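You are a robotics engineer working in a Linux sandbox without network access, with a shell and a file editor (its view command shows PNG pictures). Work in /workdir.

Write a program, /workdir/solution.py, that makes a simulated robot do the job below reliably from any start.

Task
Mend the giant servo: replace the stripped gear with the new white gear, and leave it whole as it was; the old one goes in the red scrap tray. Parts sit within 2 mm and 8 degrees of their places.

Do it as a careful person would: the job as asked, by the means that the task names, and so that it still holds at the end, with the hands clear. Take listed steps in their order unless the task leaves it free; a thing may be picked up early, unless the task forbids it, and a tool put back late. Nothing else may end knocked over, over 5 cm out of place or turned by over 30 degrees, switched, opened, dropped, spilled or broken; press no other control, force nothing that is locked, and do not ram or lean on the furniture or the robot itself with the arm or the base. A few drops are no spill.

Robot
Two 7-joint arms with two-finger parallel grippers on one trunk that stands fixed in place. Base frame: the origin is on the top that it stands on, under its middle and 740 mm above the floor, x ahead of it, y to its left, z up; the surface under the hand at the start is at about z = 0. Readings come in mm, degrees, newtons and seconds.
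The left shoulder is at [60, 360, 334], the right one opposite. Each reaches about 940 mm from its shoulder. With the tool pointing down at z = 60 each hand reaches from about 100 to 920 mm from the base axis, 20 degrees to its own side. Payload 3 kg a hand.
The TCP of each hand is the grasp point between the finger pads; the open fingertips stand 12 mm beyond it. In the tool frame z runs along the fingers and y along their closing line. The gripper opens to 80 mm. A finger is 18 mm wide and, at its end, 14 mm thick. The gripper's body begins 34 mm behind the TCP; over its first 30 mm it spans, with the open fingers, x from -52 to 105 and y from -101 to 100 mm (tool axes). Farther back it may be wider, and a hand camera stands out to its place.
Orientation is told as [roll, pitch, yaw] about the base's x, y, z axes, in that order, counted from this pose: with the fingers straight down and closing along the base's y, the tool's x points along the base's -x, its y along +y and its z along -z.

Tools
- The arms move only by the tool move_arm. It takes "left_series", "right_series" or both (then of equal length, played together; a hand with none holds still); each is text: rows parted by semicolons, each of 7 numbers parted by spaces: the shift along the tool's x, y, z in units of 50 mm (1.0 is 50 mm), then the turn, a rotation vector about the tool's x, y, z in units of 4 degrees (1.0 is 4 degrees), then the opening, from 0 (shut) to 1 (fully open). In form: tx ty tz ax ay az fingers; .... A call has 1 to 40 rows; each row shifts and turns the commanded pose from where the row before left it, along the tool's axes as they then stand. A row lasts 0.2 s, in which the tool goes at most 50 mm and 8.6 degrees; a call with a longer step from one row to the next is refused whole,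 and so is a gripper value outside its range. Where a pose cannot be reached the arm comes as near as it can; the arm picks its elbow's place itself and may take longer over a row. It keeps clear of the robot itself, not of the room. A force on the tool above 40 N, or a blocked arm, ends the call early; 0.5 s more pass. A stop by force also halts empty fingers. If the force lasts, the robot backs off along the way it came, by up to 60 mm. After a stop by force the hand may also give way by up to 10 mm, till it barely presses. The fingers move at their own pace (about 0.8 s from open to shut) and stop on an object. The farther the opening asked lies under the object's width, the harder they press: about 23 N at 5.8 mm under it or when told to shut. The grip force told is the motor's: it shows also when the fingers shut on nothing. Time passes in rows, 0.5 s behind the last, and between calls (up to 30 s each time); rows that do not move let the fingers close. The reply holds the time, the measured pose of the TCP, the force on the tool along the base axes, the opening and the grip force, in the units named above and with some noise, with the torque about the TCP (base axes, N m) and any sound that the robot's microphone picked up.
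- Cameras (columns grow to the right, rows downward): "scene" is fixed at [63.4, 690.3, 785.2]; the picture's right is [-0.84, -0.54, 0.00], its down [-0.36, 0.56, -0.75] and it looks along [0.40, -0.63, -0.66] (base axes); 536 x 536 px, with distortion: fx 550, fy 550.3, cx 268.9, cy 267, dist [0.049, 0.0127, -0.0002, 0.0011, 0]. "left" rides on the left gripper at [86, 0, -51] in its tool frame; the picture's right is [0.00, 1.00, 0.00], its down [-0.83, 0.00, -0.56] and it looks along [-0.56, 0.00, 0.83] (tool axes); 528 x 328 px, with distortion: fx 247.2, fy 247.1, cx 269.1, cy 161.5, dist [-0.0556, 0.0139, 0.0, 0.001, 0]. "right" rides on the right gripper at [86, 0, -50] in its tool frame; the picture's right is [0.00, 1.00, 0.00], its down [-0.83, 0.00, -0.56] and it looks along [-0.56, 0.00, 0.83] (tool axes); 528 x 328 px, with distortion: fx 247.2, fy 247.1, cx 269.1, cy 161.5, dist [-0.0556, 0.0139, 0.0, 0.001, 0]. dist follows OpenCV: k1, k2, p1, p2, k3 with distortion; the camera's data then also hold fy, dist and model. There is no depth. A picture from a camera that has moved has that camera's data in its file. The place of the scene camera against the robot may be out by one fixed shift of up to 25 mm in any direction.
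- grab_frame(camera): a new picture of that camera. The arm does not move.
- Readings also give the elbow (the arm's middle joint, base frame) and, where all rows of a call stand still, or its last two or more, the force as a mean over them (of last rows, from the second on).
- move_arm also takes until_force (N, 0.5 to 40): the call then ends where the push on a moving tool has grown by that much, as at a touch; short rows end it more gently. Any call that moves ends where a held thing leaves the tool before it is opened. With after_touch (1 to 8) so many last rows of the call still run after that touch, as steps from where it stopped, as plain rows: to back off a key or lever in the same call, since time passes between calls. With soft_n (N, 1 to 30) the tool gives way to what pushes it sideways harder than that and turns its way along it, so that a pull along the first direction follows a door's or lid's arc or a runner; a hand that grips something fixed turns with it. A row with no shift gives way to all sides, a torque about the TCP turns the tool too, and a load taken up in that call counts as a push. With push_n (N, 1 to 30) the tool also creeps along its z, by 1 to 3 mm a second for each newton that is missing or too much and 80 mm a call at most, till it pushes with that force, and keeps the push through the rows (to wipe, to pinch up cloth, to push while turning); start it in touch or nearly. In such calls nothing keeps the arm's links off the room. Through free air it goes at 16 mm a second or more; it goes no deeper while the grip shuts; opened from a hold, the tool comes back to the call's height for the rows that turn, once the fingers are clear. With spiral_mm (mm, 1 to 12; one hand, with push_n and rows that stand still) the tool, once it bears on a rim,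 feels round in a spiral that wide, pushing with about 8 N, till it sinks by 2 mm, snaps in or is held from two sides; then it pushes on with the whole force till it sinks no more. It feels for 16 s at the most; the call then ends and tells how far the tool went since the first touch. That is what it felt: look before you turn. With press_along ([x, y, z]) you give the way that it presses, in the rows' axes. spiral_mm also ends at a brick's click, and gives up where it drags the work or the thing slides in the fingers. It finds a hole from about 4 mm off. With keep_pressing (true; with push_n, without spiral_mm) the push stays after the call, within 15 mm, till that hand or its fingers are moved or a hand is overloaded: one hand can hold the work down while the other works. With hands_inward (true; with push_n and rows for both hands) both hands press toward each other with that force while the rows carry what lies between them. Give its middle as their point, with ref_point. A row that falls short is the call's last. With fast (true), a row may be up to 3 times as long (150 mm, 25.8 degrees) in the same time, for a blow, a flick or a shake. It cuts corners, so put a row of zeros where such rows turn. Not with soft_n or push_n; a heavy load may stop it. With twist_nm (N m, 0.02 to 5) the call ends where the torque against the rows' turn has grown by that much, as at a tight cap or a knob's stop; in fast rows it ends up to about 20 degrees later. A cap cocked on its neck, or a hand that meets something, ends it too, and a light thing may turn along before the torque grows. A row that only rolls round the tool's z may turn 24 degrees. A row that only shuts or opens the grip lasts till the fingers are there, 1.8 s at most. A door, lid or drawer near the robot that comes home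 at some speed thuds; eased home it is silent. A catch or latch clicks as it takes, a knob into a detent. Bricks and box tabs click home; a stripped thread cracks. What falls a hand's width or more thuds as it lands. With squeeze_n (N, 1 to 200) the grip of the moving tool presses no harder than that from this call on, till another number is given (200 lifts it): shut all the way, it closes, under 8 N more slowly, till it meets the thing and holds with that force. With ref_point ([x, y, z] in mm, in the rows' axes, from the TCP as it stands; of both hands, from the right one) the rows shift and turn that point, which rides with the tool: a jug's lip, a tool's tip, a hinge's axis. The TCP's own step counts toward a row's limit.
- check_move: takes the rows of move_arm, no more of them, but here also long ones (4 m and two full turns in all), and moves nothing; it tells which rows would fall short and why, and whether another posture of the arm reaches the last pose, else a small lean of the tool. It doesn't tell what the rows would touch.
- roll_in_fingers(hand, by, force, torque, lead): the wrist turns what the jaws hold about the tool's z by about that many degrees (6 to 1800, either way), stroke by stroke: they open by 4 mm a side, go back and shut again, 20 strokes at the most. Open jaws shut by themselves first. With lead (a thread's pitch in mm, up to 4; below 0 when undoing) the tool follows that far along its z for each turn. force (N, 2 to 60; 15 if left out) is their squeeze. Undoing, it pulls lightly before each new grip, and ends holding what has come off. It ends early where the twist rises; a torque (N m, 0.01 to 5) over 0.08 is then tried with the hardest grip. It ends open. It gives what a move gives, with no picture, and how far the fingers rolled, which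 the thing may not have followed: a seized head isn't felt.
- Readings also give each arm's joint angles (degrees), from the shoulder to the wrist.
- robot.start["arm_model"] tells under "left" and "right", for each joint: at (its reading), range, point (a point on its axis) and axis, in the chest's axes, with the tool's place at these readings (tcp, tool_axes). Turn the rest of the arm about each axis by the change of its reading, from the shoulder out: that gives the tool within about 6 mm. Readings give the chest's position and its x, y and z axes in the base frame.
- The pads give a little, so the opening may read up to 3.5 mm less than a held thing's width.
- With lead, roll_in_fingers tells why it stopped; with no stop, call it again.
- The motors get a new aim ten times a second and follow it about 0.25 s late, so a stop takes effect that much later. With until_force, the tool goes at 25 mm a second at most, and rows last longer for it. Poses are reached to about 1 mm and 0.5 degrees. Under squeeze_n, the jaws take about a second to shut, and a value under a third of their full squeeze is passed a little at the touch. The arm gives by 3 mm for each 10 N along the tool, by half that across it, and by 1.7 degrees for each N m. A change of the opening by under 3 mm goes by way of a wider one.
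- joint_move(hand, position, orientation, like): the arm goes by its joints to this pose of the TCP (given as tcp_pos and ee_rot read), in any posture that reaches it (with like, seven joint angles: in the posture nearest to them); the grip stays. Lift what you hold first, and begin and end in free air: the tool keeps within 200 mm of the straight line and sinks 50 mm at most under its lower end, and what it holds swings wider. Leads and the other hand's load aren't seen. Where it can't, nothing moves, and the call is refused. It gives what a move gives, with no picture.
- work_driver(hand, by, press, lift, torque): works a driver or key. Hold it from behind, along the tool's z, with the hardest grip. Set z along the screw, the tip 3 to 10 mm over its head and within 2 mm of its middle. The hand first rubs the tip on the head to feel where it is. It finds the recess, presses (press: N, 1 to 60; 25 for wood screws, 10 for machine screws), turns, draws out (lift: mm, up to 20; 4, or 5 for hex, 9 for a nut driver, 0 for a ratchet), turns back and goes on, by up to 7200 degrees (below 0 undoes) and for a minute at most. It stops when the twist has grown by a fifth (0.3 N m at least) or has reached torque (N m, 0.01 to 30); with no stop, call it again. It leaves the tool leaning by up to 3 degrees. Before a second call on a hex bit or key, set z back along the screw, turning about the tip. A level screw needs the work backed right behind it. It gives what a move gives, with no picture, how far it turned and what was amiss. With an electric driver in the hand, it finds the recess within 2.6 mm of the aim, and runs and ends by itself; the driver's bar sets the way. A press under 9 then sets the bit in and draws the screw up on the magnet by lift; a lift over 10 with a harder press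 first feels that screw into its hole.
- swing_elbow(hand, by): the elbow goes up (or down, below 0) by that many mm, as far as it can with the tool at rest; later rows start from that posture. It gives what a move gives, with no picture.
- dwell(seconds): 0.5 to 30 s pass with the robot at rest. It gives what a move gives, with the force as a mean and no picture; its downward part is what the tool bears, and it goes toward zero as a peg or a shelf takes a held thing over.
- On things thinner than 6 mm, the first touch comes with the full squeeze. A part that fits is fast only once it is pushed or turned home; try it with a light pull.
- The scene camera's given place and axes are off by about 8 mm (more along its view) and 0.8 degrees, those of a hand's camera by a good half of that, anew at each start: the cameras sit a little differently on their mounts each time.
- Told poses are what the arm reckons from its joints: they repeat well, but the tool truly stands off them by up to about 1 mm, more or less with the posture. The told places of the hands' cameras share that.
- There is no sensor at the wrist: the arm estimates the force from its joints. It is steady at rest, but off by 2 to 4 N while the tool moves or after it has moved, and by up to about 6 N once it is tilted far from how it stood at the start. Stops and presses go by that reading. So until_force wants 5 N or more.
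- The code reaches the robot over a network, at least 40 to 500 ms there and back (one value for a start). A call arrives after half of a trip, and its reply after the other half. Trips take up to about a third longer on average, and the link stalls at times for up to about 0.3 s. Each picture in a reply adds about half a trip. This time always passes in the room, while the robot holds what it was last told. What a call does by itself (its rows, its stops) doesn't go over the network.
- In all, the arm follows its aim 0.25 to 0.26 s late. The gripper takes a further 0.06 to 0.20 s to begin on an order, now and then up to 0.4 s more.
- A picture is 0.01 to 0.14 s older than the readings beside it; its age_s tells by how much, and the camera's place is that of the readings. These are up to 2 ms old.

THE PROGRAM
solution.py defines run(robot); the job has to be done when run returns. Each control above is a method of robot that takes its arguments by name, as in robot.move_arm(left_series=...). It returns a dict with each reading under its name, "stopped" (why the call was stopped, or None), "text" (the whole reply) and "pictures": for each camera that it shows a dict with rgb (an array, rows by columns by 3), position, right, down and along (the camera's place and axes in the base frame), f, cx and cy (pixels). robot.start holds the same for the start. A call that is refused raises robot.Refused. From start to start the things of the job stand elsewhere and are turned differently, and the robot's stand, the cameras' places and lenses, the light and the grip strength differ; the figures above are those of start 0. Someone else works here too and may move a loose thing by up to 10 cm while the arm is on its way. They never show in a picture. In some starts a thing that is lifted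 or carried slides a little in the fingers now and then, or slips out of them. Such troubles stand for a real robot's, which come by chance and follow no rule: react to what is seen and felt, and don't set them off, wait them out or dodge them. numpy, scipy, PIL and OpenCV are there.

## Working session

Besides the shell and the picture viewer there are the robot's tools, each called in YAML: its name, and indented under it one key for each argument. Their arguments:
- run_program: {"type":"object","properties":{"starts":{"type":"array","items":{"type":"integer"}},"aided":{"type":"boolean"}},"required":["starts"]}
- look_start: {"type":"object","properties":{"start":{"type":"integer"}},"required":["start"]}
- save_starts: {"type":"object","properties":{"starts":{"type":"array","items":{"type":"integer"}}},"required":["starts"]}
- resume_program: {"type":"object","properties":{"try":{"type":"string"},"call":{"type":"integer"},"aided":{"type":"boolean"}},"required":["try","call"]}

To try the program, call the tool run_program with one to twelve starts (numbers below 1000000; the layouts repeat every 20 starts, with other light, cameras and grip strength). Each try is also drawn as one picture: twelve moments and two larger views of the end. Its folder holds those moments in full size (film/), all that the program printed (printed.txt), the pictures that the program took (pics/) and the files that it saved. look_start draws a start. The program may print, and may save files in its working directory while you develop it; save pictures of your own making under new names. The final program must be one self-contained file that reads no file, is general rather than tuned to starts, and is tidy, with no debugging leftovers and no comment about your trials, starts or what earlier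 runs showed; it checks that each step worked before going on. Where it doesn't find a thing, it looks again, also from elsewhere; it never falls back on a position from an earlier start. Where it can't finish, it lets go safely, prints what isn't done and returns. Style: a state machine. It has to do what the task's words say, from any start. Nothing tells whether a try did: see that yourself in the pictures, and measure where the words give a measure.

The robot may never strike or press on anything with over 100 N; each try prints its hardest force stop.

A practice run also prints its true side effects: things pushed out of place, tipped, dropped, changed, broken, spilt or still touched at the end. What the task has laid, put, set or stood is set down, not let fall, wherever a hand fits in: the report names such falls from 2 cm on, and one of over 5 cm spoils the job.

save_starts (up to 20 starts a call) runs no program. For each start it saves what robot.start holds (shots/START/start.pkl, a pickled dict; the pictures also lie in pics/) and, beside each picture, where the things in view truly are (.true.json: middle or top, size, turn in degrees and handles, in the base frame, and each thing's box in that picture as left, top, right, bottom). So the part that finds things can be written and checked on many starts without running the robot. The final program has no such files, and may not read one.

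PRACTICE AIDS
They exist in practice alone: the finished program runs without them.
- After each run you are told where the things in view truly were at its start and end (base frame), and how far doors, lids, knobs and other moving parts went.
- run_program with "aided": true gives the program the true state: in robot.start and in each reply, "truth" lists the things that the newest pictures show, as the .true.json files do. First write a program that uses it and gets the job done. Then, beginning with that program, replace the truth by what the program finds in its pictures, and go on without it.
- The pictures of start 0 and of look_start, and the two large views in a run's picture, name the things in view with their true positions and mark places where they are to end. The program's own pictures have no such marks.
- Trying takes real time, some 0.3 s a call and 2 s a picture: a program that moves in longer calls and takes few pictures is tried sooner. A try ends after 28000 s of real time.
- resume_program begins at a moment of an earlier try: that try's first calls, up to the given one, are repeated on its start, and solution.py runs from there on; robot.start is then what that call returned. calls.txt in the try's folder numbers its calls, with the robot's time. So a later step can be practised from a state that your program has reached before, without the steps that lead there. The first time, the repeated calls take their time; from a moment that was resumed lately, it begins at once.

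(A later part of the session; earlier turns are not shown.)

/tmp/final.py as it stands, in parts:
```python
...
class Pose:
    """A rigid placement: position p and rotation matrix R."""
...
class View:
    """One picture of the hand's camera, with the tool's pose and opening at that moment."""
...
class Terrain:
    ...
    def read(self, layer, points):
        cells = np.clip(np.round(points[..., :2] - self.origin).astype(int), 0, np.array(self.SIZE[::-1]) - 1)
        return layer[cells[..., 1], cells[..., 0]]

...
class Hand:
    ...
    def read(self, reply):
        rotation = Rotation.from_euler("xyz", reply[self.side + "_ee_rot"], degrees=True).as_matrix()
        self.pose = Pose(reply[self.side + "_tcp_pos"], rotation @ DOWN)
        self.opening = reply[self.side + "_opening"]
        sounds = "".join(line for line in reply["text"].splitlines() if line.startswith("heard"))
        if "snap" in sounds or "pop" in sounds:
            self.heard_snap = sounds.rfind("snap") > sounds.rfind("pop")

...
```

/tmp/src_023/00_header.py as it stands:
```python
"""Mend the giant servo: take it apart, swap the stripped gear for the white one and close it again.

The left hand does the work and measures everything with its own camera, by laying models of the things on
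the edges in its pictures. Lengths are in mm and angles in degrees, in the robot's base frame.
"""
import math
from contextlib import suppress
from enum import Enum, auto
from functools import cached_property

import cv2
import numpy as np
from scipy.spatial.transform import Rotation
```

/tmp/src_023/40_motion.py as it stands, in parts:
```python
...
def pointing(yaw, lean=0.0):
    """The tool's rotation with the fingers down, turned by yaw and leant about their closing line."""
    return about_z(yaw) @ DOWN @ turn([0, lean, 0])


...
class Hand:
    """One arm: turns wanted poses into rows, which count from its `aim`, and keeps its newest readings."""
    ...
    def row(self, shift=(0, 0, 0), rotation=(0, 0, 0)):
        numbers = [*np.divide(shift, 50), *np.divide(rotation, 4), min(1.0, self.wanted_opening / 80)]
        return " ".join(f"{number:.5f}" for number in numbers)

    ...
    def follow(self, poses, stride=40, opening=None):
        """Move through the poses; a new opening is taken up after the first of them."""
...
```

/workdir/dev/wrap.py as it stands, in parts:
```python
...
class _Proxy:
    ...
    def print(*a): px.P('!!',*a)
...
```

View /workdir/runs/024_start41/film.png

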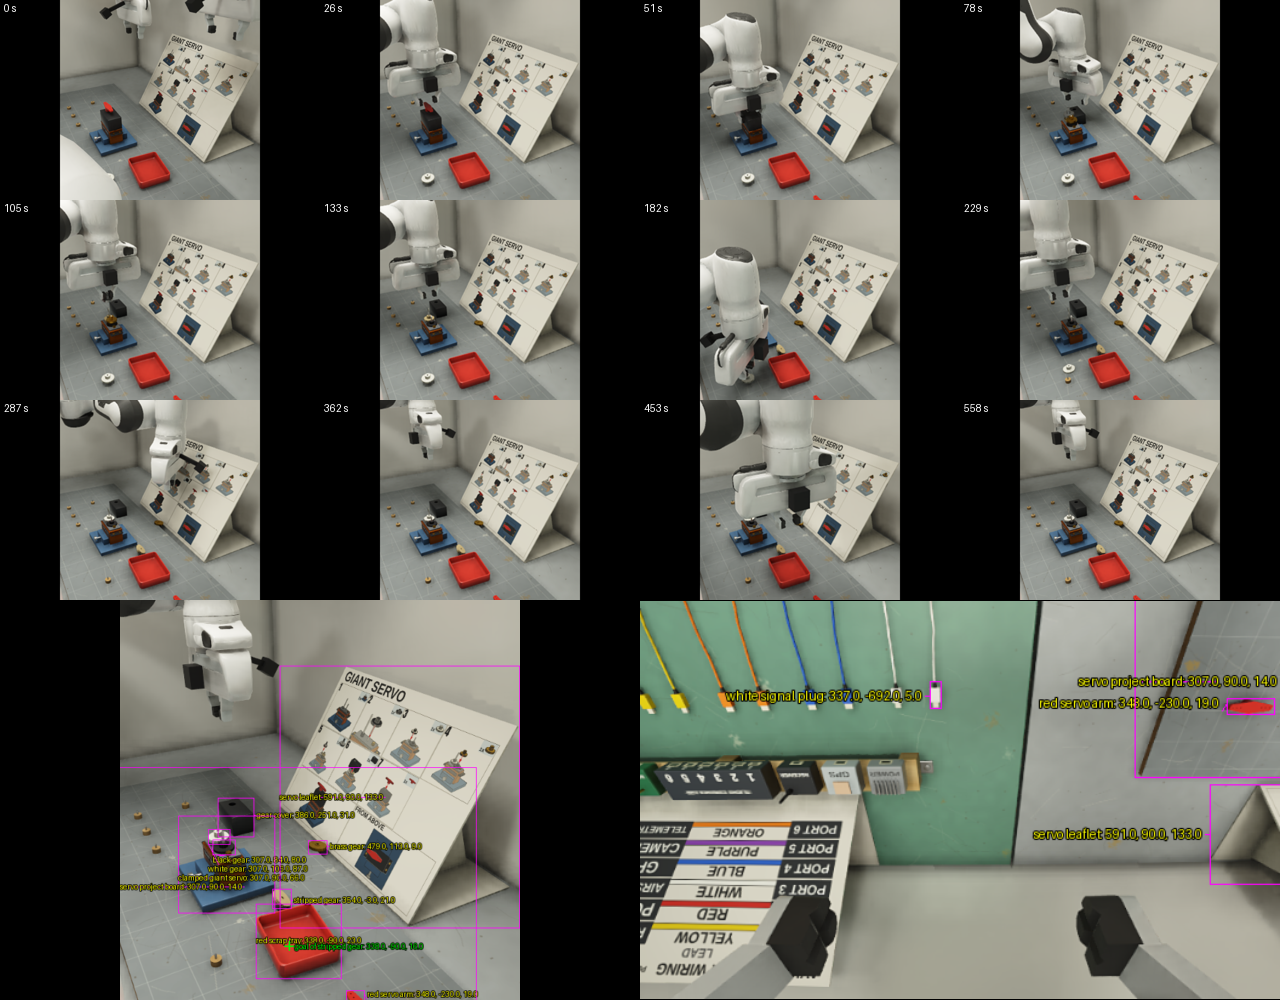

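```bash
cd /workdir; cat > dev/elbow.py <<'E'
import pickle,glob,sys,numpy as np
np.set_printoptions(precision=0,suppress=True,linewidth=170)
for d in sorted(glob.glob('/workdir/runs/%s*'%sys.argv[1])):
    rows=[]
    for f in sorted(glob.glob(d+'/v*.pkl')):
        r=pickle.load(open(f,'rb'))['reply']
        rows.append((f[-7:-4],np.array(r['left_tcp_pos']),r['left_ee_rot'][2],np.array(r['left_elbow']),np.array(r['left_joint angles'])))
    if not rows: continue
    rows.sort(key=lambda r:-r[3][1])
    print(d[-12:])
    for r in rows[:int(sys.argv[2])]: print('  ',r[0],'tcp',r[1],'yaw',r[2],'elbow',r[3],'q',r[4])
E
python3 dev/elbow.py 024_start41 8; python3 dev/elbow.py 023 2; cat shots/0/pics/*scene.true.json | head -c 2500; ls shots/0/pics
```

```text
/024_start41
   417 tcp [306. 302. 209.] yaw -89.6 elbow [-15. 656. 449.] q [ 62. -76. -61. 174. -60.  79. -33.]
   355 tcp [306. 302. 209.] yaw -89.8 elbow [-19. 652. 458.] q [ 61. -74. -61. 174. -59.  78. -34.]
   329 tcp [306. 302. 211.] yaw -89.5 elbow [-19. 651. 458.] q [ 61. -74. -60. 174. -59.  78. -34.]
   246 tcp [307. 303. 210.] yaw -89.8 elbow [-21. 648. 464.] q [ 60. -73. -60. 174. -58.  77. -35.]
   387 tcp [308. 302. 211.] yaw -89.8 elbow [-23. 645. 470.] q [ 60. -72. -59. 174. -58.  76. -35.]
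   425 tcp [388. 220. 210.] yaw -179.7 elbow [169. 644. 454.] q [  96.  -72.  -74.  155.  -68.   80. -108.]
   276 tcp [307. 302. 211.] yaw -90.0 elbow [-24. 644. 473.] q [ 60. -72. -59. 174. -57.  75. -36.]
   363 tcp [389. 220. 210.] yaw -179.8 elbow [163. 639. 468.] q [  95.  -69.  -74.  156.  -67.   77. -109.]
/023_start21
   005 tcp [390. 330. 390.] yaw -90.3 elbow [-77. 442. 619.] q [ 23. -43. -15. 148. -10.  75. -75.]
   191 tcp [307. 103. 191.] yaw -90.0 elbow [107. 440. 647.] q [ 84. -24. -42. 162. -26.  40. -26.]
/023_start27
   119 tcp [366. 500.  49.] yaw -90.0 elbow [153. 473. 626.] q [-67.  13.  30. 162. -47.   9. -81.]
   073 tcp [367. 501.  57.] yaw -90.0 elbow [145. 468. 630.] q [-73.  12.  38. 163. -42.  10. -85.]
/023_start32
   005 tcp [390. 329. 390.] yaw -90.1 elbow [-84. 411. 623.] q [ 15. -42.  -8. 148.  -6.  74. -79.]
   124 tcp [387. 420.  47.] yaw -90.3 elbow [194. 380. 631.] q [  -8.   10.   -1.  166.    6.    4. -106.]
/023_start33
   005 tcp [390. 330. 391.] yaw -90.1 elbow [-86. 392. 624.] q [ 10. -42.  -4. 148.  -3.  74. -82.]
   182 tcp [398. 320.  44.] yaw -89.9 elbow [204. 361. 627.] q [ -4.  12.   6. 164. -17.   4. -71.]
/023_start34
   123 tcp [357. 529.  48.] yaw -90.8 elbow [109. 526. 611.] q [-95.  21.  50. 159. -64.  18. -75.]
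   119 tcp [357. 529.  49.] yaw -90.4 elbow [109. 525. 612.] q [-95.  20.  50. 159. -65.  17. -74.]
/023_start35
   196 tcp [308. 105. 191.] yaw -89.5 elbow [155. 487. 620.] q [-80.  34. 119. 160. -42.  46. -14.]
   005 tcp [390. 330. 390.] yaw -90.2 elbow [-82. 415. 623.] q [ 16. -42.  -9. 148.  -6.  74. -79.]
/023_start36
   005 tcp [390. 330. 389.] yaw -89.8 elbow [-78. 438. 619.] q [ 22. -43. -14. 148. -10.  75. -75.]
   115 tcp [398. 335.  95.] yaw -89.8 elbow [133. 358. 652.] q [ 19.  -2. -15. 167.  -2.  15. -84.]
/023_start38
   005 tcp [390. 330. 390.] yaw -90.0 elbow [-79. 431. 621.] q [ 20. -43. -12. 148.  -9.  75. -76.]
   157 tcp [376. 219.  68.] yaw -89.9 elbow [170. 329. 640.] q [  2.   6.  19. 164. -10.  10. -59.]
{"time_s": 0.0, "things": [{"name": "white gear", "centre": [287.0, 30.0, 27.0], "size": [30.0, 30.0, 13.0], "yaw": -90.0, "tilt": 0, "foot_top_z": [20.0, 33.0], "box": [351, 337, 368, 351]}, {"name": "gear cover", "centre": [357.0, 190.0, 89.0], "size": [73.0, 40.0, 38.0], "yaw": -90.0, "tilt": 0, "foot_top_z": [70.0, 108.0], "box": [260, 336, 304, 389]}, {"name": "red servo arm", "centre": [357.0, 206.0, 117.0], "size": [64.0, 18.0, 14.0], "yaw": -90.0, "tilt": 0, "foot_top_z": [110.0, 124.0], "box": [265, 341, 290, 370]}, {"name": "red scrap tray", "top": [377.0, 25.0, 16.0], "size": [90.0, 70.0], "yaw": 62.0}, {"name": "servo leaflet", "centre": [638.0, 114.0, 133.0], "size": [420.0, 193.0, 265.0], "yaw": -90.0, "tilt": 0, "foot_top_z": [0.0, 265.0], "box": [68, 162, 277, 402]}, {"name": "red scrap tray", "centre": [377.0, 25.0, 23.0], "size": [100.0, 80.0, 22.0], "yaw": 62.0, "tilt": 0, "foot_top_z": [12.0, 34.0], "box": [286, 299, 350, 348]}, {"name": "clamped giant servo", "centre": [357.0, 190.0, 66.0], "size": [120.0, 110.0, 107.0], "yaw":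 -90.0, "tilt": 0, "foot_top_z": [12.0, 119.0], "box": [235, 357, 327, 431]}, {"name": "servo project board", "centre": [357.0, 190.0, 14.0], "size": [880.0, 330.0, 27.0], "yaw": -90.0, "tilt": 0, "foot_top_z": [0.0, 27.0], "box": [26, 230, 461, 541]}]}000_left.json
000_left.png
000_left.true.json
000_right.json
000_right.png
000_right.true.json
000_scene.json
000_scene.png
000_scene.true.json
```

View /workdir/start0/pics/000_scene.png

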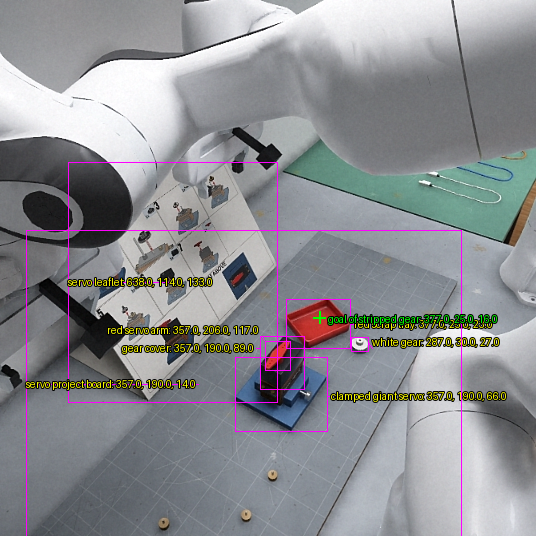

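View /workdir/start0/pics/000_left.png

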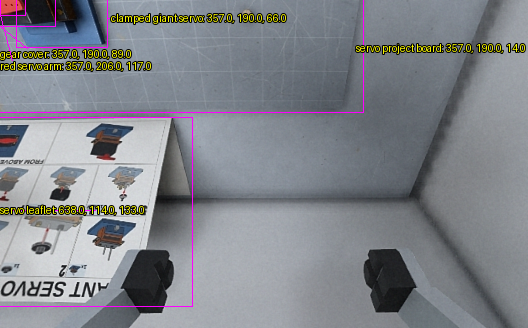

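```bash
cd /workdir; cat > /tmp/wall.py <<'E'
exec(open('/workdir/dev/v.py').read())
import json
d=pickle.load(open('/workdir/shots/0/start.pkl','rb'))
v=View(d['pictures']['left'],Pose(),0)
def back(v,px,z=0):
    K=np.array([[v.focal[0],0,v.middle[0]],[0,v.focal[1],v.middle[1]],[0,0,1]])
    n=cv2.undistortPoints(np.array([[px]],float),K,v.distortion)[0,0]
    r=v.camera.R@np.r_[n,1]; return v.camera.p+r*(z-v.camera.p[2])/r[2]
for px in ((413,197),(478,5),(200,197)): print(back(v,px))
print(json.dumps(d['arm_model']['left'])[:1500])
for s in range(20):
    d=pickle.load(open('/workdir/shots/%d/start.pkl'%s,'rb'))
    t=[x for x in json.load(open('/workdir/shots/%d/pics/000_scene.true.json'%s))['things'] if x['name']=='clamped giant servo']
    print(s,t and t[0]['centre'],d['left_tcp_pos'],d['left_elbow'],d['left_joint angles'],d['right_tcp_pos'])
E
python3 /tmp/wall.py
python3 - <<'E'
import pickle,glob,numpy as np
np.set_printoptions(precision=0,suppress=True,linewidth=170)
for f in sorted(glob.glob('/workdir/runs/024_start41/v*.pkl'))[::2][:45]:
    r=pickle.load(open(f,'rb'))['reply']
    print(f[-7:-4],np.array(r['left_tcp_pos']),r['left_ee_rot'][2],np.array(r['left_elbow']),np.array(r['left_joint angles']))
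E
```

```text
[748.09 839.13   0.  ]
[362.21 812.97   0.  ]
[748.59 339.55  -0.  ]
{"at": [-19.43, -26.15, -0.55, 138.72, -0.19, 67.39, -19.74], "range": [[-164.0, 164.0], [-99.0, 99.0], [-164.0, 164.0], [6.0, 174.0], [-164.0, 164.0], [-33.0, 179.0], [-209.0, 119.0]], "point": [[60.0, 360.0, 0.0], [60.0, 360.0, 0.0], [-71.3, 313.7, 283.7], [-1.7, 339.1, 320.1], [361.5, 470.4, 248.8], [361.5, 470.4, 248.8], [444.4, 500.2, 141.9]], "axis": [[0.0, 0.0, -1.0], [-0.3326, 0.9431, 0.0], [0.4156, 0.1466, -0.8977], [-0.3407, 0.9402, -0.0042], [-0.8687, -0.3131, 0.3839], [-0.3395, 0.9406, -0.0012], [-0.001, 0.0009, 1.0]], "slides": [false, false, false, false, false, false, false], "tcp": [444.5, 500.1, 41.9], "tool_axes": [[-1.0, -0.002, -0.001], [-0.002, 1.0, -0.0009], [0.001, -0.0009, -1.0]]}
0 [357.0, 190.0, 66.0] [444.3, 500.3, 375.9] [-2.0, 338.9, 653.9] [-19.4, -26.1, -0.5, 138.7, -0.2, 67.4, -19.7] [556.1, 63.4, 305.8]
1 [307.0, 90.0, 66.0] [447.5, 298.9, 328.7] [-11.0, 364.0, 653.0] [6.4, -27.1, 2.5, 146.5, 1.2, 60.7, 8.0] [543.6, -138.5, 365.6]
2 [357.0, 140.0, 66.0] [478.0, 407.1, 298.8] [32.1, 355.0, 659.1] [-7.5, -19.6, 1.0, 144.7, 0.4, 55.0, -6.7] [652.9, -46.3, 298.5]
3 [357.0, 140.0, 66.0] [491.1, 348.1, 273.5] [54.1, 357.2, 661.0] [-0.2, -15.6, 1.7, 145.0, 0.6, 50.7, 1.1] [594.5, -125.6, 368.2]
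4 [357.0, 40.0, 66.0] [572.1, 338.0, 296.0] [122.0, 357.0, 654.8] [2.2, -3.6, 0.3, 128.4, 0.0, 55.1, 2.6] [529.1, -143.3, 302.6]
5 [357.0, 140.0, 66.0] [506.0, 463.5, 288.5] [72.9, 361.9, 659.7] [-13.5, -12.3, 0.5, 139.2, 0.1, 53.1, -13.2] [596.5, -96.3, 324.2]
6 [307.0, 40.0, 66.0] [564.5, 286.3, 305.2] [114.9, 349.9, 656.0] [4.8, -4.7, 3.4, 128.3, 0.3, 56.4, 8.1] [508.4, -236.9, 274.0]
7 [307.0, 140.0, 66.0] [494.5, 387.5, 299.6] [46.1, 356.8, 659.9] [-4.7, -17.1, 1.0, 142.3, 0.4, 54.8, -3.9] [484.4, -22.4, 288.3]
8 [357.0, 190.0, 66.0] [423.8, 479.7, 340.4] [-18.9, 329.0, 649.1] [-19.9, -29.6, 1.5, 146.8, 0.9, 62.8, -18.9] [555.1, 71.4, 324.6]
9 [357.0, 140.0, 66.0] [431.8, 338.8, 368.0] [-41.9, 367.1, 643.9] [3.5, -32.9, -0.2, 145.1, -0.2, 67.8, 3.3] [634.8, -41.9, 307.7]
10 [357.0, 190.0, 66.0] [333.8, 423.8, 343.8] [-134.0, 326.0, 593.8] [-10.8, -51.8, -2.0, 160.2, -1.7, 71.6, -11.6] [540.8, 7.4, 376.0]
11 [357.0, 40.0, 66.0] [512.1, 200.0, 372.9] [63.9, 347.9, 660.0] [11.5, -13.4, 7.5, 127.3, 1.9, 66.1, 18.0] [499.8, -207.1, 356.6]
12 [] [594.0, 285.8, 339.3] [132.1, 349.9, 652.0] [5.1, -1.8, 2.8, 119.6, 0.1, 62.1, 7.8] [624.3, -204.4, 345.6]
13 [357.0, 140.0, 66.0] [460.8, 417.2, 350.1] [-3.0, 352.0, 654.0] [-7.7, -25.9, -0.4, 142.3, -0.2, 63.6, -8.0] [672.1, -129.7, 284.0]
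14 [357.0, 190.0, 66.0] [497.7, 482.3, 300.0] [64.9, 360.9, 660.8] [-15.9, -13.7, 0.3, 138.8, 0.1, 54.9, -15.6] [545.3, 44.6, 310.6]
15 [307.0, 90.0, 66.0] [554.5, 324.6, 294.3] [106.9, 354.9, 657.0] [2.0, -6.3, 2.1, 131.8, 0.3, 54.6, 3.9] [534.0, -93.9, 324.3]
16 [357.0, 40.0, 66.0] [619.6, 287.3, 335.9] [156.9, 348.0, 646.0] [4.0, 2.7, 3.5, 114.6, -0.2, 62.7, 7.6] [550.9, -214.1, 271.4]
17 [357.0, 140.0, 66.0] [417.0, 388.3, 355.1] [-55.1, 353.0, 640.0] [-3.8, -35.2, -0.6, 148.8, -0.3, 66.4, -4.2] [555.1, -72.5, 295.7]
18 [357.0, 40.0, 66.0] [563.7, 229.8, 348.9] [109.9, 345.1, 656.1] [9.8, -5.4, 4.6, 122.3, 0.5, 63.0, 14.1] [566.8, -207.4, 283.9]
19 [357.0, 190.0, 66.0] [480.5, 470.5, 282.8] [53.8, 355.9, 661.0] [-16.3, -15.9, 1.6, 143.8, 0.6, 52.0, -15.1] [544.7, 44.0, 359.7]
005 [390. 329. 390.] -90.3 [-82. 410. 624.] [ 15. -42.  -8. 148.  -6.  74. -80.]
009 [297.  99. 192.] -34.6 [  0. 346. 655.] [ 24. -22.  27. 163.  16.  37.   2.]
013 [308.   1. 177.] -89.9 [ 91. 304. 654.] [ 37.  -4.  19. 149.   2.  35. -36.]
021 [307. 106. 152.] -89.7 [ 58. 338. 660.] [ 34. -12.  13. 164.   6.  28. -48.]
028 [ 347. -230.   53.] -89.7 [218. 137. 513.] [ 50.  42.  15. 101. -16.  38. -16.]
035 [306.  91. 177.] -89.7 [ 39. 343. 660.] [ 31. -16.  18. 162.   8.  34. -48.]
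044 [370. 204. 122.] -150.0 [102. 344. 658.] [  32.   -7.   -6.  166.   -2.   21. -122.]
050 [374. 261. 164.] -89.7 [ 37. 373. 660.] [ 20. -19.  -3. 169.  -2.  30. -71.]
057 [365. 202.  95.] -148.7 [128. 325. 652.] [  27.   -1.    1.  166.    1.   15. -122.]
065 [360. 200.  68.] -88.8 [157. 308. 641.] [ 28.   5.  -0. 166.   0.  10. -61.]
072 [386. 250.  77.] -89.9 [155. 327. 645.] [ 22.   3.  -3. 165.  -1.  12. -70.]
079 [307. 106. 164.] -89.6 [ 50. 348. 660.] [ 36. -14.  11. 164.   6.  31. -48.]
088 [345. 202. 113.] -150.1 [113. 376. 656.] [  64.  -10.  -41.  169.  -20.   19. -108.]
094 [307.  85. 139.] -89.4 [ 95. 335. 658.] [ 60.  -7. -12. 162.  -4.  25. -38.]
104 [329. 208. 178.] -89.7 [ 30. 437. 650.] [ 47. -27. -22. 171. -17.  36. -48.]
110 [472. 120.  99.] -40.0 [172. 245. 619.] [ 59.  16. -26. 142.  16.  25. -21.]
117 [307. 106. 151.] -90.0 [ 93. 371. 659.] [ 68. -13. -25. 164. -12.  28. -36.]
126 [363.   2. 112.] -150.1 [128. 235. 628.] [  75.   12.  -24.  144.   11.   26. -108.]
133 [ 222. -120.   93.] -104.8 [ 96. 186. 608.] [ 84.  18. -11. 136.   8.  26. -39.]
140 [ 260. -108.   98.] -59.8 [ 98. 188. 609.] [ 86.  18. -17. 136.  12.  27.  -2.]
146 [237. -70.  54.] -44.0 [ 92. 174. 601.] [ 87.  21. -17. 142.  19.  18.  10.]
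156 [249.   9. 178.] -90.0 [101. 349. 658.] [ 90. -11. -30. 156.  -9.  34. -22.]
162 [229. -64. 118.] -40.0 [ 67. 227. 632.] [110.  11. -39. 146.  16.  26.  17.]
169 [ 237. -122.   93.] -89.4 [ 53. 168. 598.] [106.  23. -33. 134.  26.  30. -38.]
176 [ 269. -100.   99.] -44.2 [ 51. 170. 600.] [109.  23. -40. 135.  30.  31.   0.]
182 [237. -70.  53.] -44.1 [ 43. 158. 590.] [108.  25. -34. 141.  39.  22.  -5.]
192 [279.  82. 179.] -90.1 [157. 457. 631.] [104. -29. -59. 161. -39.  42. -10.]
198 [246. -24. 109.] -40.1 [246. 333. 601.] [ 163.  -28. -107.  148.  -51.   35.   60.]
205 [266. -73.  91.] -74.5 [367. 365. 446.] [ 164.  -66. -102.  134.  -80.   66.   39.]
211 [254. -31.  47.] -74.8 [377. 370. 410.] [ 164.  -72. -105.  135.  -81.   75.   39.]
218 [307. 106. 152.] -74.9 [309. 543. 439.] [128. -72. -85. 151. -72.  86.  24.]
228 [479. 150. 164.] -89.6 [284. 587. 405.] [120. -78. -88. 136. -80.  83. -14.]
234 [444. 126. 164.] -19.8 [276. 560. 475.] [121. -64. -89. 140. -72.  70.  58.]
240 [308.  43. 210.] -89.7 [301. 516. 490.] [131. -64. -78. 148. -66.  74.   9.]
246 [307. 303. 210.] -89.8 [-21. 648. 464.] [ 60. -73. -60. 174. -58.  77. -35.]
254 [389. 220. 211.] -179.9 [159. 635. 480.] [  94.  -67.  -73.  156.  -66.   76. -110.]
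261 [515. 121. 164.] -159.9 [296. 530. 482.] [128. -61. -95. 129. -69.  68. -88.]
267 [504.  79. 164.] 130.2 [325. 515. 445.] [ 134.  -69.  -93.  126.  -74.   76. -152.]
273 [ 308. -158.  210.] -89.7 [ 73. 198. 617.] [105.  17. -42. 120.  16.  47. -36.]
280 [390. -40. 210.] -179.7 [317. 416. 527.] [149. -52. -92. 127. -58.  67. -90.]
311 [481. 146. 165.] -89.6 [233. 484. 582.] [122. -37. -96. 139. -51.  49. -27.]
317 [445. 122. 164.] -19.6 [183. 396. 634.] [124. -17. -95. 145. -29.  37.  33.]
323 [308.  43. 210.] -89.7 [210. 464. 605.] [120. -36. -71. 151. -45.  52.  -5.]
329 [306. 302. 211.] -89.5 [-19. 651. 458.] [ 61. -74. -60. 174. -59.  78. -34.]
337 [480. 158. 164.] -89.9 [241. 522. 552.] [118. -45. -94. 139. -59.  56. -24.]
```

```bash
cd /workdir
cat src/00_header.py src/10_geometry.py src/20_models.py src/30_vision.py src/40_motion.py > solution.py
cat >> solution.py <<'E'
def run(robot):
    h=Hand(robot,'left')
    def show(tag,r):
        print(tag,'t',r['time'],r['left_tcp_pos'],r['left_ee_rot'],'el',r['left_elbow'],'q',r['left_joint angles'],r['stopped'],[l[:150] for l in r['text'].split('\n') if not l.startswith(('time','left_','right_','chest'))])
        h.read(r); h.aim=h.pose
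    def here(tag): show(tag,robot.move_arm(left_series=h.row()))
    here('start')
    show('swing',robot.swing_elbow(hand='left',by=300))
    show('swing',robot.swing_elbow(hand='left',by=300))
    h.follow([Pose((330,106,300),pointing(-90))]); here('up')
    show('swing',robot.swing_elbow(hand='left',by=300))
    r=robot.move_arm(left_series=h.row()); q=r['left_joint angles']
    like=[45,-20,0,150,0,50,-45]
    show('jm',robot.joint_move(hand='left',position=r['left_tcp_pos'],orientation=r['left_ee_rot'],like=like))
    for p in ((307,106,150),(240,-70,100),(307,106,150),(240,-70,100),(307,106,150)):
        h.follow([Pose(p,pointing(-90))]); here('go')
        show('swing',robot.swing_elbow(hand='left',by=300))
E
sed -n '214,222p' runs/024_start41/calls.txt
```

```text
214 252.7 s move_arm
215 252.8 s grab_frame
216 253.0 s check_move
217 255.6 s move_arm
218 255.7 s grab_frame
219 256.9 s move_arm
220 257.9 s move_arm
221 263.9 s move_arm
222 265.3 s move_arm
```

resume_program:
  try: "024_start41"
  call: 227
  aided: true

```text
start 41: the program ran to its end; ended at 302 s after 23 calls; force stops 0; side effects: gears stripped was dropped, not set down; picture: runs/025_start41/film.png
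truly, at the start (base frame, mm): white gear middle [237.0, -70.0, 27.0], turned -90.0 degrees; gear cover middle [307.0, 90.0, 89.0], turned -90.0 degrees; red servo arm middle [307.0, 106.0, 117.0], turned -90.0 degrees; red scrap tray top [338.0, -90.0, 16.0], turned 85.0 degrees; servo leaflet middle [589.0, 90.0, 133.0], turned -90.0 degrees; clamped giant servo middle [307.0, 90.0, 66.0], turned -90.0 degrees; servo project board middle [307.0, 90.0, 14.0], turned -90.0 degrees; red scrap tray middle [338.0, -90.0, 23.0], turned 85.0 degrees
truly, at the end (base frame, mm): black gear middle [307.0, 84.0, 80.0], turned -90.0 degrees; white gear middle [307.0, 106.0, 87.0], turned -91.0 degrees; brass gear middle [479.0, 113.0, 9.0], turned -65.0 degrees; gear cover middle [386.0, 251.0, 31.0], turned -90.0 degrees; red servo arm middle [348.0, -230.0, 19.0], turned -90.0 degrees; stripped gear middle [354.0, -3.0, 21.0], turned 78.0 degrees; red scrap tray top [338.0, -90.0, 16.0], turned 85.0 degrees; clamped giant servo middle [307.0, 90.0, 66.0], turned -90.0 degrees; servo project board middle [307.0, 90.0, 14.0], turned -90.0 degrees; red scrap tray middle [338.0, -90.0, 23.0], turned 85.0 degrees; servo leaflet middle [591.0, 90.0, 133.0], turned -90.0 degrees; white signal plug middle [337.0, -692.0, 5.0], turned -90.0 degrees
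278.0 [329.6, 106.7, 299.5] [-0.1, -0.1, -90.2] el [-138.0, 205.9, 544.1] q [158.2, 56.9, -122.4, 149.1, 46.9, 76.3, -85.4] None ["left joints allow a turn about the tool's z of: [120.0, -90.0]"]
swing t 279.0 [329.8, 106.6, 299.6] [-0.1, -0.1, -90.2] el [-127.0, 233.9, 570.0] q [163.4, 51.0, -125.6, 149.8, 41.9, 71.6, -81.3] None ['left hand out of reach, approached as far as the arm can: row 1']
jm t 284.9 [329.8, 106.6, 299.8] [-0.1, -0.2, -90.1] el [0.1, 419.0, 649.9] q [43.7, -29.6, -0.6, 153.0, -0.1, 56.4, -46.8] None []
go t 287.2 [307.5, 106.4, 149.5] [0.1, 0.3, -90.1] el [70.9, 345.9, 659.8] q [44.3, -11.6, 1.7, 164.3, 0.1, 27.3, -44.3] None ["left joints allow a turn about the tool's z of: [210.0, -210.0]"]
swing t 288.1 [307.5, 106.4, 149.5] [0.1, 0.3, -90.1] el [70.9, 345.9, 659.8] q [44.3, -11.6, 1.7, 164.3, 0.1, 27.3, -44.3] None ['left hand out of reach, approached as far as the arm can: row 1']
go t 290.7 [238.8, -70.1, 100.7] [0.0, -0.1, -89.8] el [132.1, 229.8, 625.1] q [54.4, 12.5, 12.0, 144.0, -6.3, 23.8, -17.9] None ["left joints allow a turn about the tool's z of: [230.0, -150.0]"]
swing t 291.6 [238.8, -70.1, 100.7] [0.0, -0.1, -89.8] el [132.1, 229.8, 625.1] q [54.4, 12.5, 12.0, 144.0, -6.3, 23.8, -17.9] None ['left hand out of reach, approached as far as the arm can: row 1']
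go t 294.2 [307.8, 105.6, 149.7] [-0.2, 0.0, -90.4] el [69.0, 344.0, 660.1] q [41.6, -11.5, 4.6, 164.2, 2.3, 27.5, -46.3] None ["left joints allow a turn about the tool's z of: [170.0, -210.0]"]
swing t 295.0 [307.8, 105.5, 149.7] [-0.2, 0.0, -90.4] el [69.0, 344.0, 660.1] q [41.6, -11.5, 4.6, 164.2, 2.3, 27.5, -46.3] None ['left hand out of reach, approached as far as the arm can: row 1']
go t 297.6 [241.3, -69.8, 99.8] [0.2, -0.1, -89.8] el [131.9, 230.0, 625.0] q [54.6, 12.6, 11.6, 143.9, -6.6, 23.7, -17.8] None ["left joints allow a turn about the tool's z of: [230.0, -180.0]"]
swing t 298.5 [241.3, -69.8, 99.7] [0.2, -0.1, -89.8] el [131.9, 230.0, 625.0] q [54.6, 12.6, 11.6, 143.9, -6.6, 23.7, -17.8] None ['left hand out of reach, approached as far as the arm can: row 1']
go t 301.1 [306.8, 105.8, 150.1] [0.0, 0.2, -90.0] el [68.2, 343.9, 660.0] q [41.9, -11.7, 4.5, 164.3, 1.7, 27.5, -45.2] None ["left joints allow a turn about the tool's z of: [210.0, -210.0]"]
swing t 301.9 [306.8, 105.8, 150.1] [0.0, 0.2, -90.0] el [68.2, 343.9, 660.0] q [41.9, -11.7, 4.5, 164.3, 1.7, 27.5, -45.2] None ['left hand out of reach, approached as far as the arm can: row 1']
```

```bash
cd /workdir; head -5 runs/025_start41/printed.txt | cut -c1-260; python3 - <<'E'
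import pickle,glob,numpy as np
np.set_printoptions(precision=0,suppress=True,linewidth=200)
for d in sorted(glob.glob('/workdir/runs/02[13]_*')):
    q=np.array([pickle.load(open(f,'rb'))['reply'].get('left_joint angles',[0]*7) for f in sorted(glob.glob(d+'/v*.pkl'))])
    if len(q): print(d[-11:],q[::2,2])
E
```

```text
start t 271.7 [478.9, 150.5, 163.9] [-0.2, 0.0, -89.6] el [284.1, 587.0, 405.1] q [119.7, -77.6, -87.6, 136.3, -79.5, 82.7, -14.0] None ["left joints allow a turn about the tool's z of: [190.0, -130.0]"]
swing t 274.0 [478.9, 150.3, 163.8] [-0.3, -0.1, -89.7] el [174.9, 367.1, 639.9] q [133.5, -10.7, -108.5, 142.7, -17.5, 35.4, -50.6] None ['left hand out of reach, approached as far as the arm can: row 1']
swing t 274.9 [479.1, 150.6, 163.7] [-0.2, 0.0, -89.7] el [174.8, 368.0, 640.0] q [133.4, -10.8, -108.5, 142.7, -17.6, 35.3, -50.5] None ['left hand out of reach, approached as far as the arm can: row 1']
up t 278.0 [329.6, 106.7, 299.5] [-0.1, -0.1, -90.2] el [-138.0, 205.9, 544.1] q [158.2, 56.9, -122.4, 149.1, 46.9, 76.3, -85.4] None ["left joints allow a turn about the tool's z of: [120.0, -90.0]"]
swing t 279.0 [329.8, 106.6, 299.6] [-0.1, -0.1, -90.2] el [-127.0, 233.9, 570.0] q [163.4, 51.0, -125.6, 149.8, 41.9, 71.6, -81.3] None ['left hand out of reach, approached as far as the arm can: row 1']
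021_start21 [-15.  18.  10.   5.  11.  10.  12.  11.  17.  16.  19.  19.  18.  24.  19.  26.  19.  27.  20.  26.  23.  28.  22.  25.  34.  25.  34.  30.  35.  30.  29.  42.  43.  41.  41.  38.  34.  43.  48.
  48.  45.  45.  43.  38.  50.  57.  56.  54.  53.  38.  34.  49.  47.]
021_start22 [-8. 19. 12.  6. 10. 11. -5.  9. 13. 14. 17. 19. 23. 37. 13.  9. 22. 20. 22. 21. 23. 12.  8. 26. 21. 27. 38.]
021_start23 [ -6.  21.  15.   9.  16.  14.  -2.  12.  19.  18.  17.  20.  20.  27.  20.  29.  21.  29.  22.  31.  24.  32.  24.  35.  26.  36.  27.  38.  29.  42.  32.  45.  35.  44.  34.  44.  33.  43.  34.
  44.  34.  44.  34.  44.  34.  44.  34.  44.  35.  45.  35.  47.  38.  48.  39.  48.  39.  48.  39.  48.  42. 112.  45.  38.  60.  41.  53.  48.  36.  68.  64.  65.  60.  44.  42. 107.  56.]
021_start25 [-12.  14.   8.   2.   9.   6.  11.   8.  15.  13.  -1.  12.  14.  16.  12.  16.  11.  16.  11.  15.  11.  15.  11.  14.  10.  14.  10.  13.  10.  13.   9.  12.   9.  11.   6.   8.   6.   7.   5.
  -6. -17.  -9.  -4.   6.  -5.   5.   6.  -1.   7.   1.  -1. -10.  -0.   1.   2.]
021_start26 [-12.  24.  17.  14.  11.  17.  15.  19.  22.  25.  20.  28.  25.  28.  24.  32.  28.  24.  37.  30.  36.  28.  27.  42.  27.  42.  41.  39.]
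021_start27 [-4. 30. 24. 17. 21. 22. 21. 23. 24. 28. 28. 29. 31. 39. 29. 32. 35. 31. 38. 32. 39. 40. 34. 44. 43. 37. 30. 41. 45. 45. 42. 40. 38. 35. 43. 42.]
021_start29 [-6. 23. 16.  9. 12. 15. -1. 13. 15. 17. 20. 19. 23. 39. 14. 12. 24. 22. 24. 21. 25. 13.  9. 28. 21. 28. 39.]
021_start30 [ -5.  21.  15.   6.  16.  12.  18.  14.  24.  20.  -7.  15.  19.  28.  12.   6. -30. -18.  -5.  10.  -4.   8.   8.   0.  10.   3.  14.]
021_start32 [-8. 29. 21. 18. 16. 22. 18. 26. 24. 31. 24. 33. 25. 27. 23. 37. 41. 19. 37. 37. 37. 23. 37. 37. 37. 37. 37. 37. 37. 37. 37.]
021_start33 [ -4.  26.  19.  12.  18.  17.   1.  15.  21.  22.  19.  22.  23.  29.  22.  32.  24.  32.  24.  35.  26.  38.  27.  38.  31.  43.  34.  44.  35.  45.  35.  45.  35.  48.  42.  35.  57.  40.  53.
  46.  35. 111. 144. 122. 131. 136. 136.  69. 123.]
023_start21 [-15.  18.  10.   5.   8.   9.  -6.   8. -31. -10. -24. -18.  -9.  -7.  -8. -23. -44. -24. -28. -41. -36. -51. -41. -42. -23. -44. -39.]
023_start27 [ -4.  30.  23.  15.  15.  18.   2.  16.  20.  22.  38.  70. 121. 111. 120.  68.  58.  54.  66.  31.  65. 134.  60.  62.  46.  71. 131.  63. 108.]
023_start32 [ -8.  29.  21.  18.   4.  19.  16.  20.  -1.  21.  -7.  21.  18.  25.  21.  26.  -5.  -1.  26.   2.  23.  21.  20.  28.  64. 108.  86. 104.]
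023_start33 [-4. 26. 19. 12. -1. 12. 13. 13. 20. 19. 18. 20. 21. 27. 21. 21. 24. 19. 26. 26. 26. 27. 23. 32. 18.  6. 29. 28.]
023_start34 [ -3.  22.  18.   9.  13.  13.  -4.  10.  17.  16.  14.  49. 137. 125. 144. 114.  94.  50.  58. 138.  53.  47.  40.  65. 131. 138.  56.  48.]
023_start35 [ -9.  26.  18.  12.  13.  17.   2.  15.  17.  22.  19.  25.  26.  41.  32.  43.  29.  28.  42.  30.  43.  35.  26.  53.  39.  34.  54. 119.]
023_start36 [-14.  14.  11.   8.  -4.   6.   6.   8.   9.  11. -10.   9.  11.  10.   8.   6. -15.  -8.   1.   5.   3.   8.   6.   8.  -1.   9.  18.]
023_start38 [-12.  15.  13.  10.   8.  12.   0.  12.  12.  15.  13.  16.  18.  30.  28.  29.  25.  22.  33.  24.  34.  25.  19.  35.  24.  36.  45.]
```

```bash
cd /workdir
grep -l "left the fingers\|shifted" runs/*/log.txt | while read f; do echo "$f"; grep -n "left the fingers\|shifted" $f | head -5; done; cat dev/sum.py
```

```text
runs/023_start35/log.txt
327:!! the servo arm has shifted in the fingers
import sys,glob,re
for d in sorted(sum([glob.glob('/workdir/runs/%s*'%p) for p in sys.argv[1:]],[])):
    L=open(d+'/log.txt').read().split('\n'); out=[]; n=0; seats=[]
    for i,l in enumerate(L):
        m=re.match(r'\s+#(\d+)',l)
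        if m: n=m.group(1)
        if l.startswith('!!'): out.append('#%s %s'%(n,l[3:]))
        if ' P [' in l: out.append('#%s push'%n)
        if l.startswith(('== search','== press')): out.append('#%s %s'%(n,' '.join(l.split()[1:3])))
        if 'heard' in l and 'pop' not in l and 'snap' not in l: out.append('#%s %s'%(n,l[l.index('heard'):]))
    print(d.split('/')[-1],L[-2][7:],'|','; '.join(out[:24]).replace('the ',''))
```

```bash
cd /workdir; for s in 41 42 44 50; do echo start $s; grep -n "DROP\|LANDED" runs/024_start$s/log.txt | cut -c1-150; done
```

```text
start 41
68:!! DROP gear cover row 5 foot [ 66. 133.  59.]
81:!! LANDED (array([ 54., 109.,  19.]), [12.0, 50.0], 'tilt', 0)
136:!! DROP output gear row 1 foot [ 24. 109. 103.]
149:!! LANDED (array([ 30., 108.,  10.]), [1.0, 43.0], 'tilt', 121)
168:!! DROP brass gear row 1 foot [ 23.  69. 107.]
181:!! LANDED (array([172.,  22.,  -3.]), [-2.0, 20.0], 'tilt', 173)
200:!! DROP stripped gear row 2 foot [  19. -105.  104.]
213:!! LANDED (array([ 47., -93.,   9.]), [3.0, 39.0], 'tilt', 137)
248:!! DROP white gear row 0 foot [ -59. -130.   68.]
261:!! LANDED (array([ -70., -160.,   15.]), [20.0, 33.0], 'tilt', 0)
298:!! DROP white gear row 3 foot [-29. -58. 101.]
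311:!! LANDED (array([ -54., -120.,    7.]), [12.0, 25.0], 'tilt', 0)
start 42
40:!! DROP servo arm row 4 foot [ 35. 165.  39.]
53:!! LANDED (array([ 25., 121.,   7.]), [12.0, 26.0], 'tilt', 0)
107:!! DROP gear cover row 3 foot [  29. -116.   81.]
120:!! LANDED (array([  35., -209.,   19.]), [12.0, 50.0], 'tilt', 180)
139:!! DROP output gear row 2 foot [  14. -107.   95.]
152:!! LANDED (array([-24., -88.,  13.]), [12.0, 38.0], 'tilt', 0)
start 44
40:!! DROP servo arm row 5 foot [ 19. 179.  30.]
53:!! LANDED (array([ 12., 129.,   7.]), [12.0, 26.0], 'tilt', 0)
107:!! DROP gear cover row 2 foot [ -1. -92. 110.]
120:!! LANDED (array([-130.,  -50.,   19.]), [12.0, 50.0], 'tilt', 180)
166:!! DROP brass gear row 12 foot [ 39. 339.  26.]
179:!! LANDED (array([ 36., 319.,   8.]), [12.0, 29.0], 'tilt', 0)
233:!! DROP stripped gear row 4 foot [   9. -117.   96.]
246:!! LANDED (array([   7., -118.,   11.]), [16.0, 29.0], 'tilt', 180)
271:!! DROP white gear row 3 foot [-23. -43. 120.]
284:!! LANDED (array([-65., -88.,   7.]), [12.0, 25.0], 'tilt', 180)
start 50
40:!! DROP servo arm row 5 foot [ 38. 180.  30.]
53:!! LANDED (array([ 24., 127.,   7.]), [12.0, 26.0], 'tilt', 0)
113:!! DROP gear cover row 9 foot [   3. -320.   42.]
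126:!! LANDED (array([   1., -208.,   34.]), [16.0, 77.0], 'tilt', 20)
```

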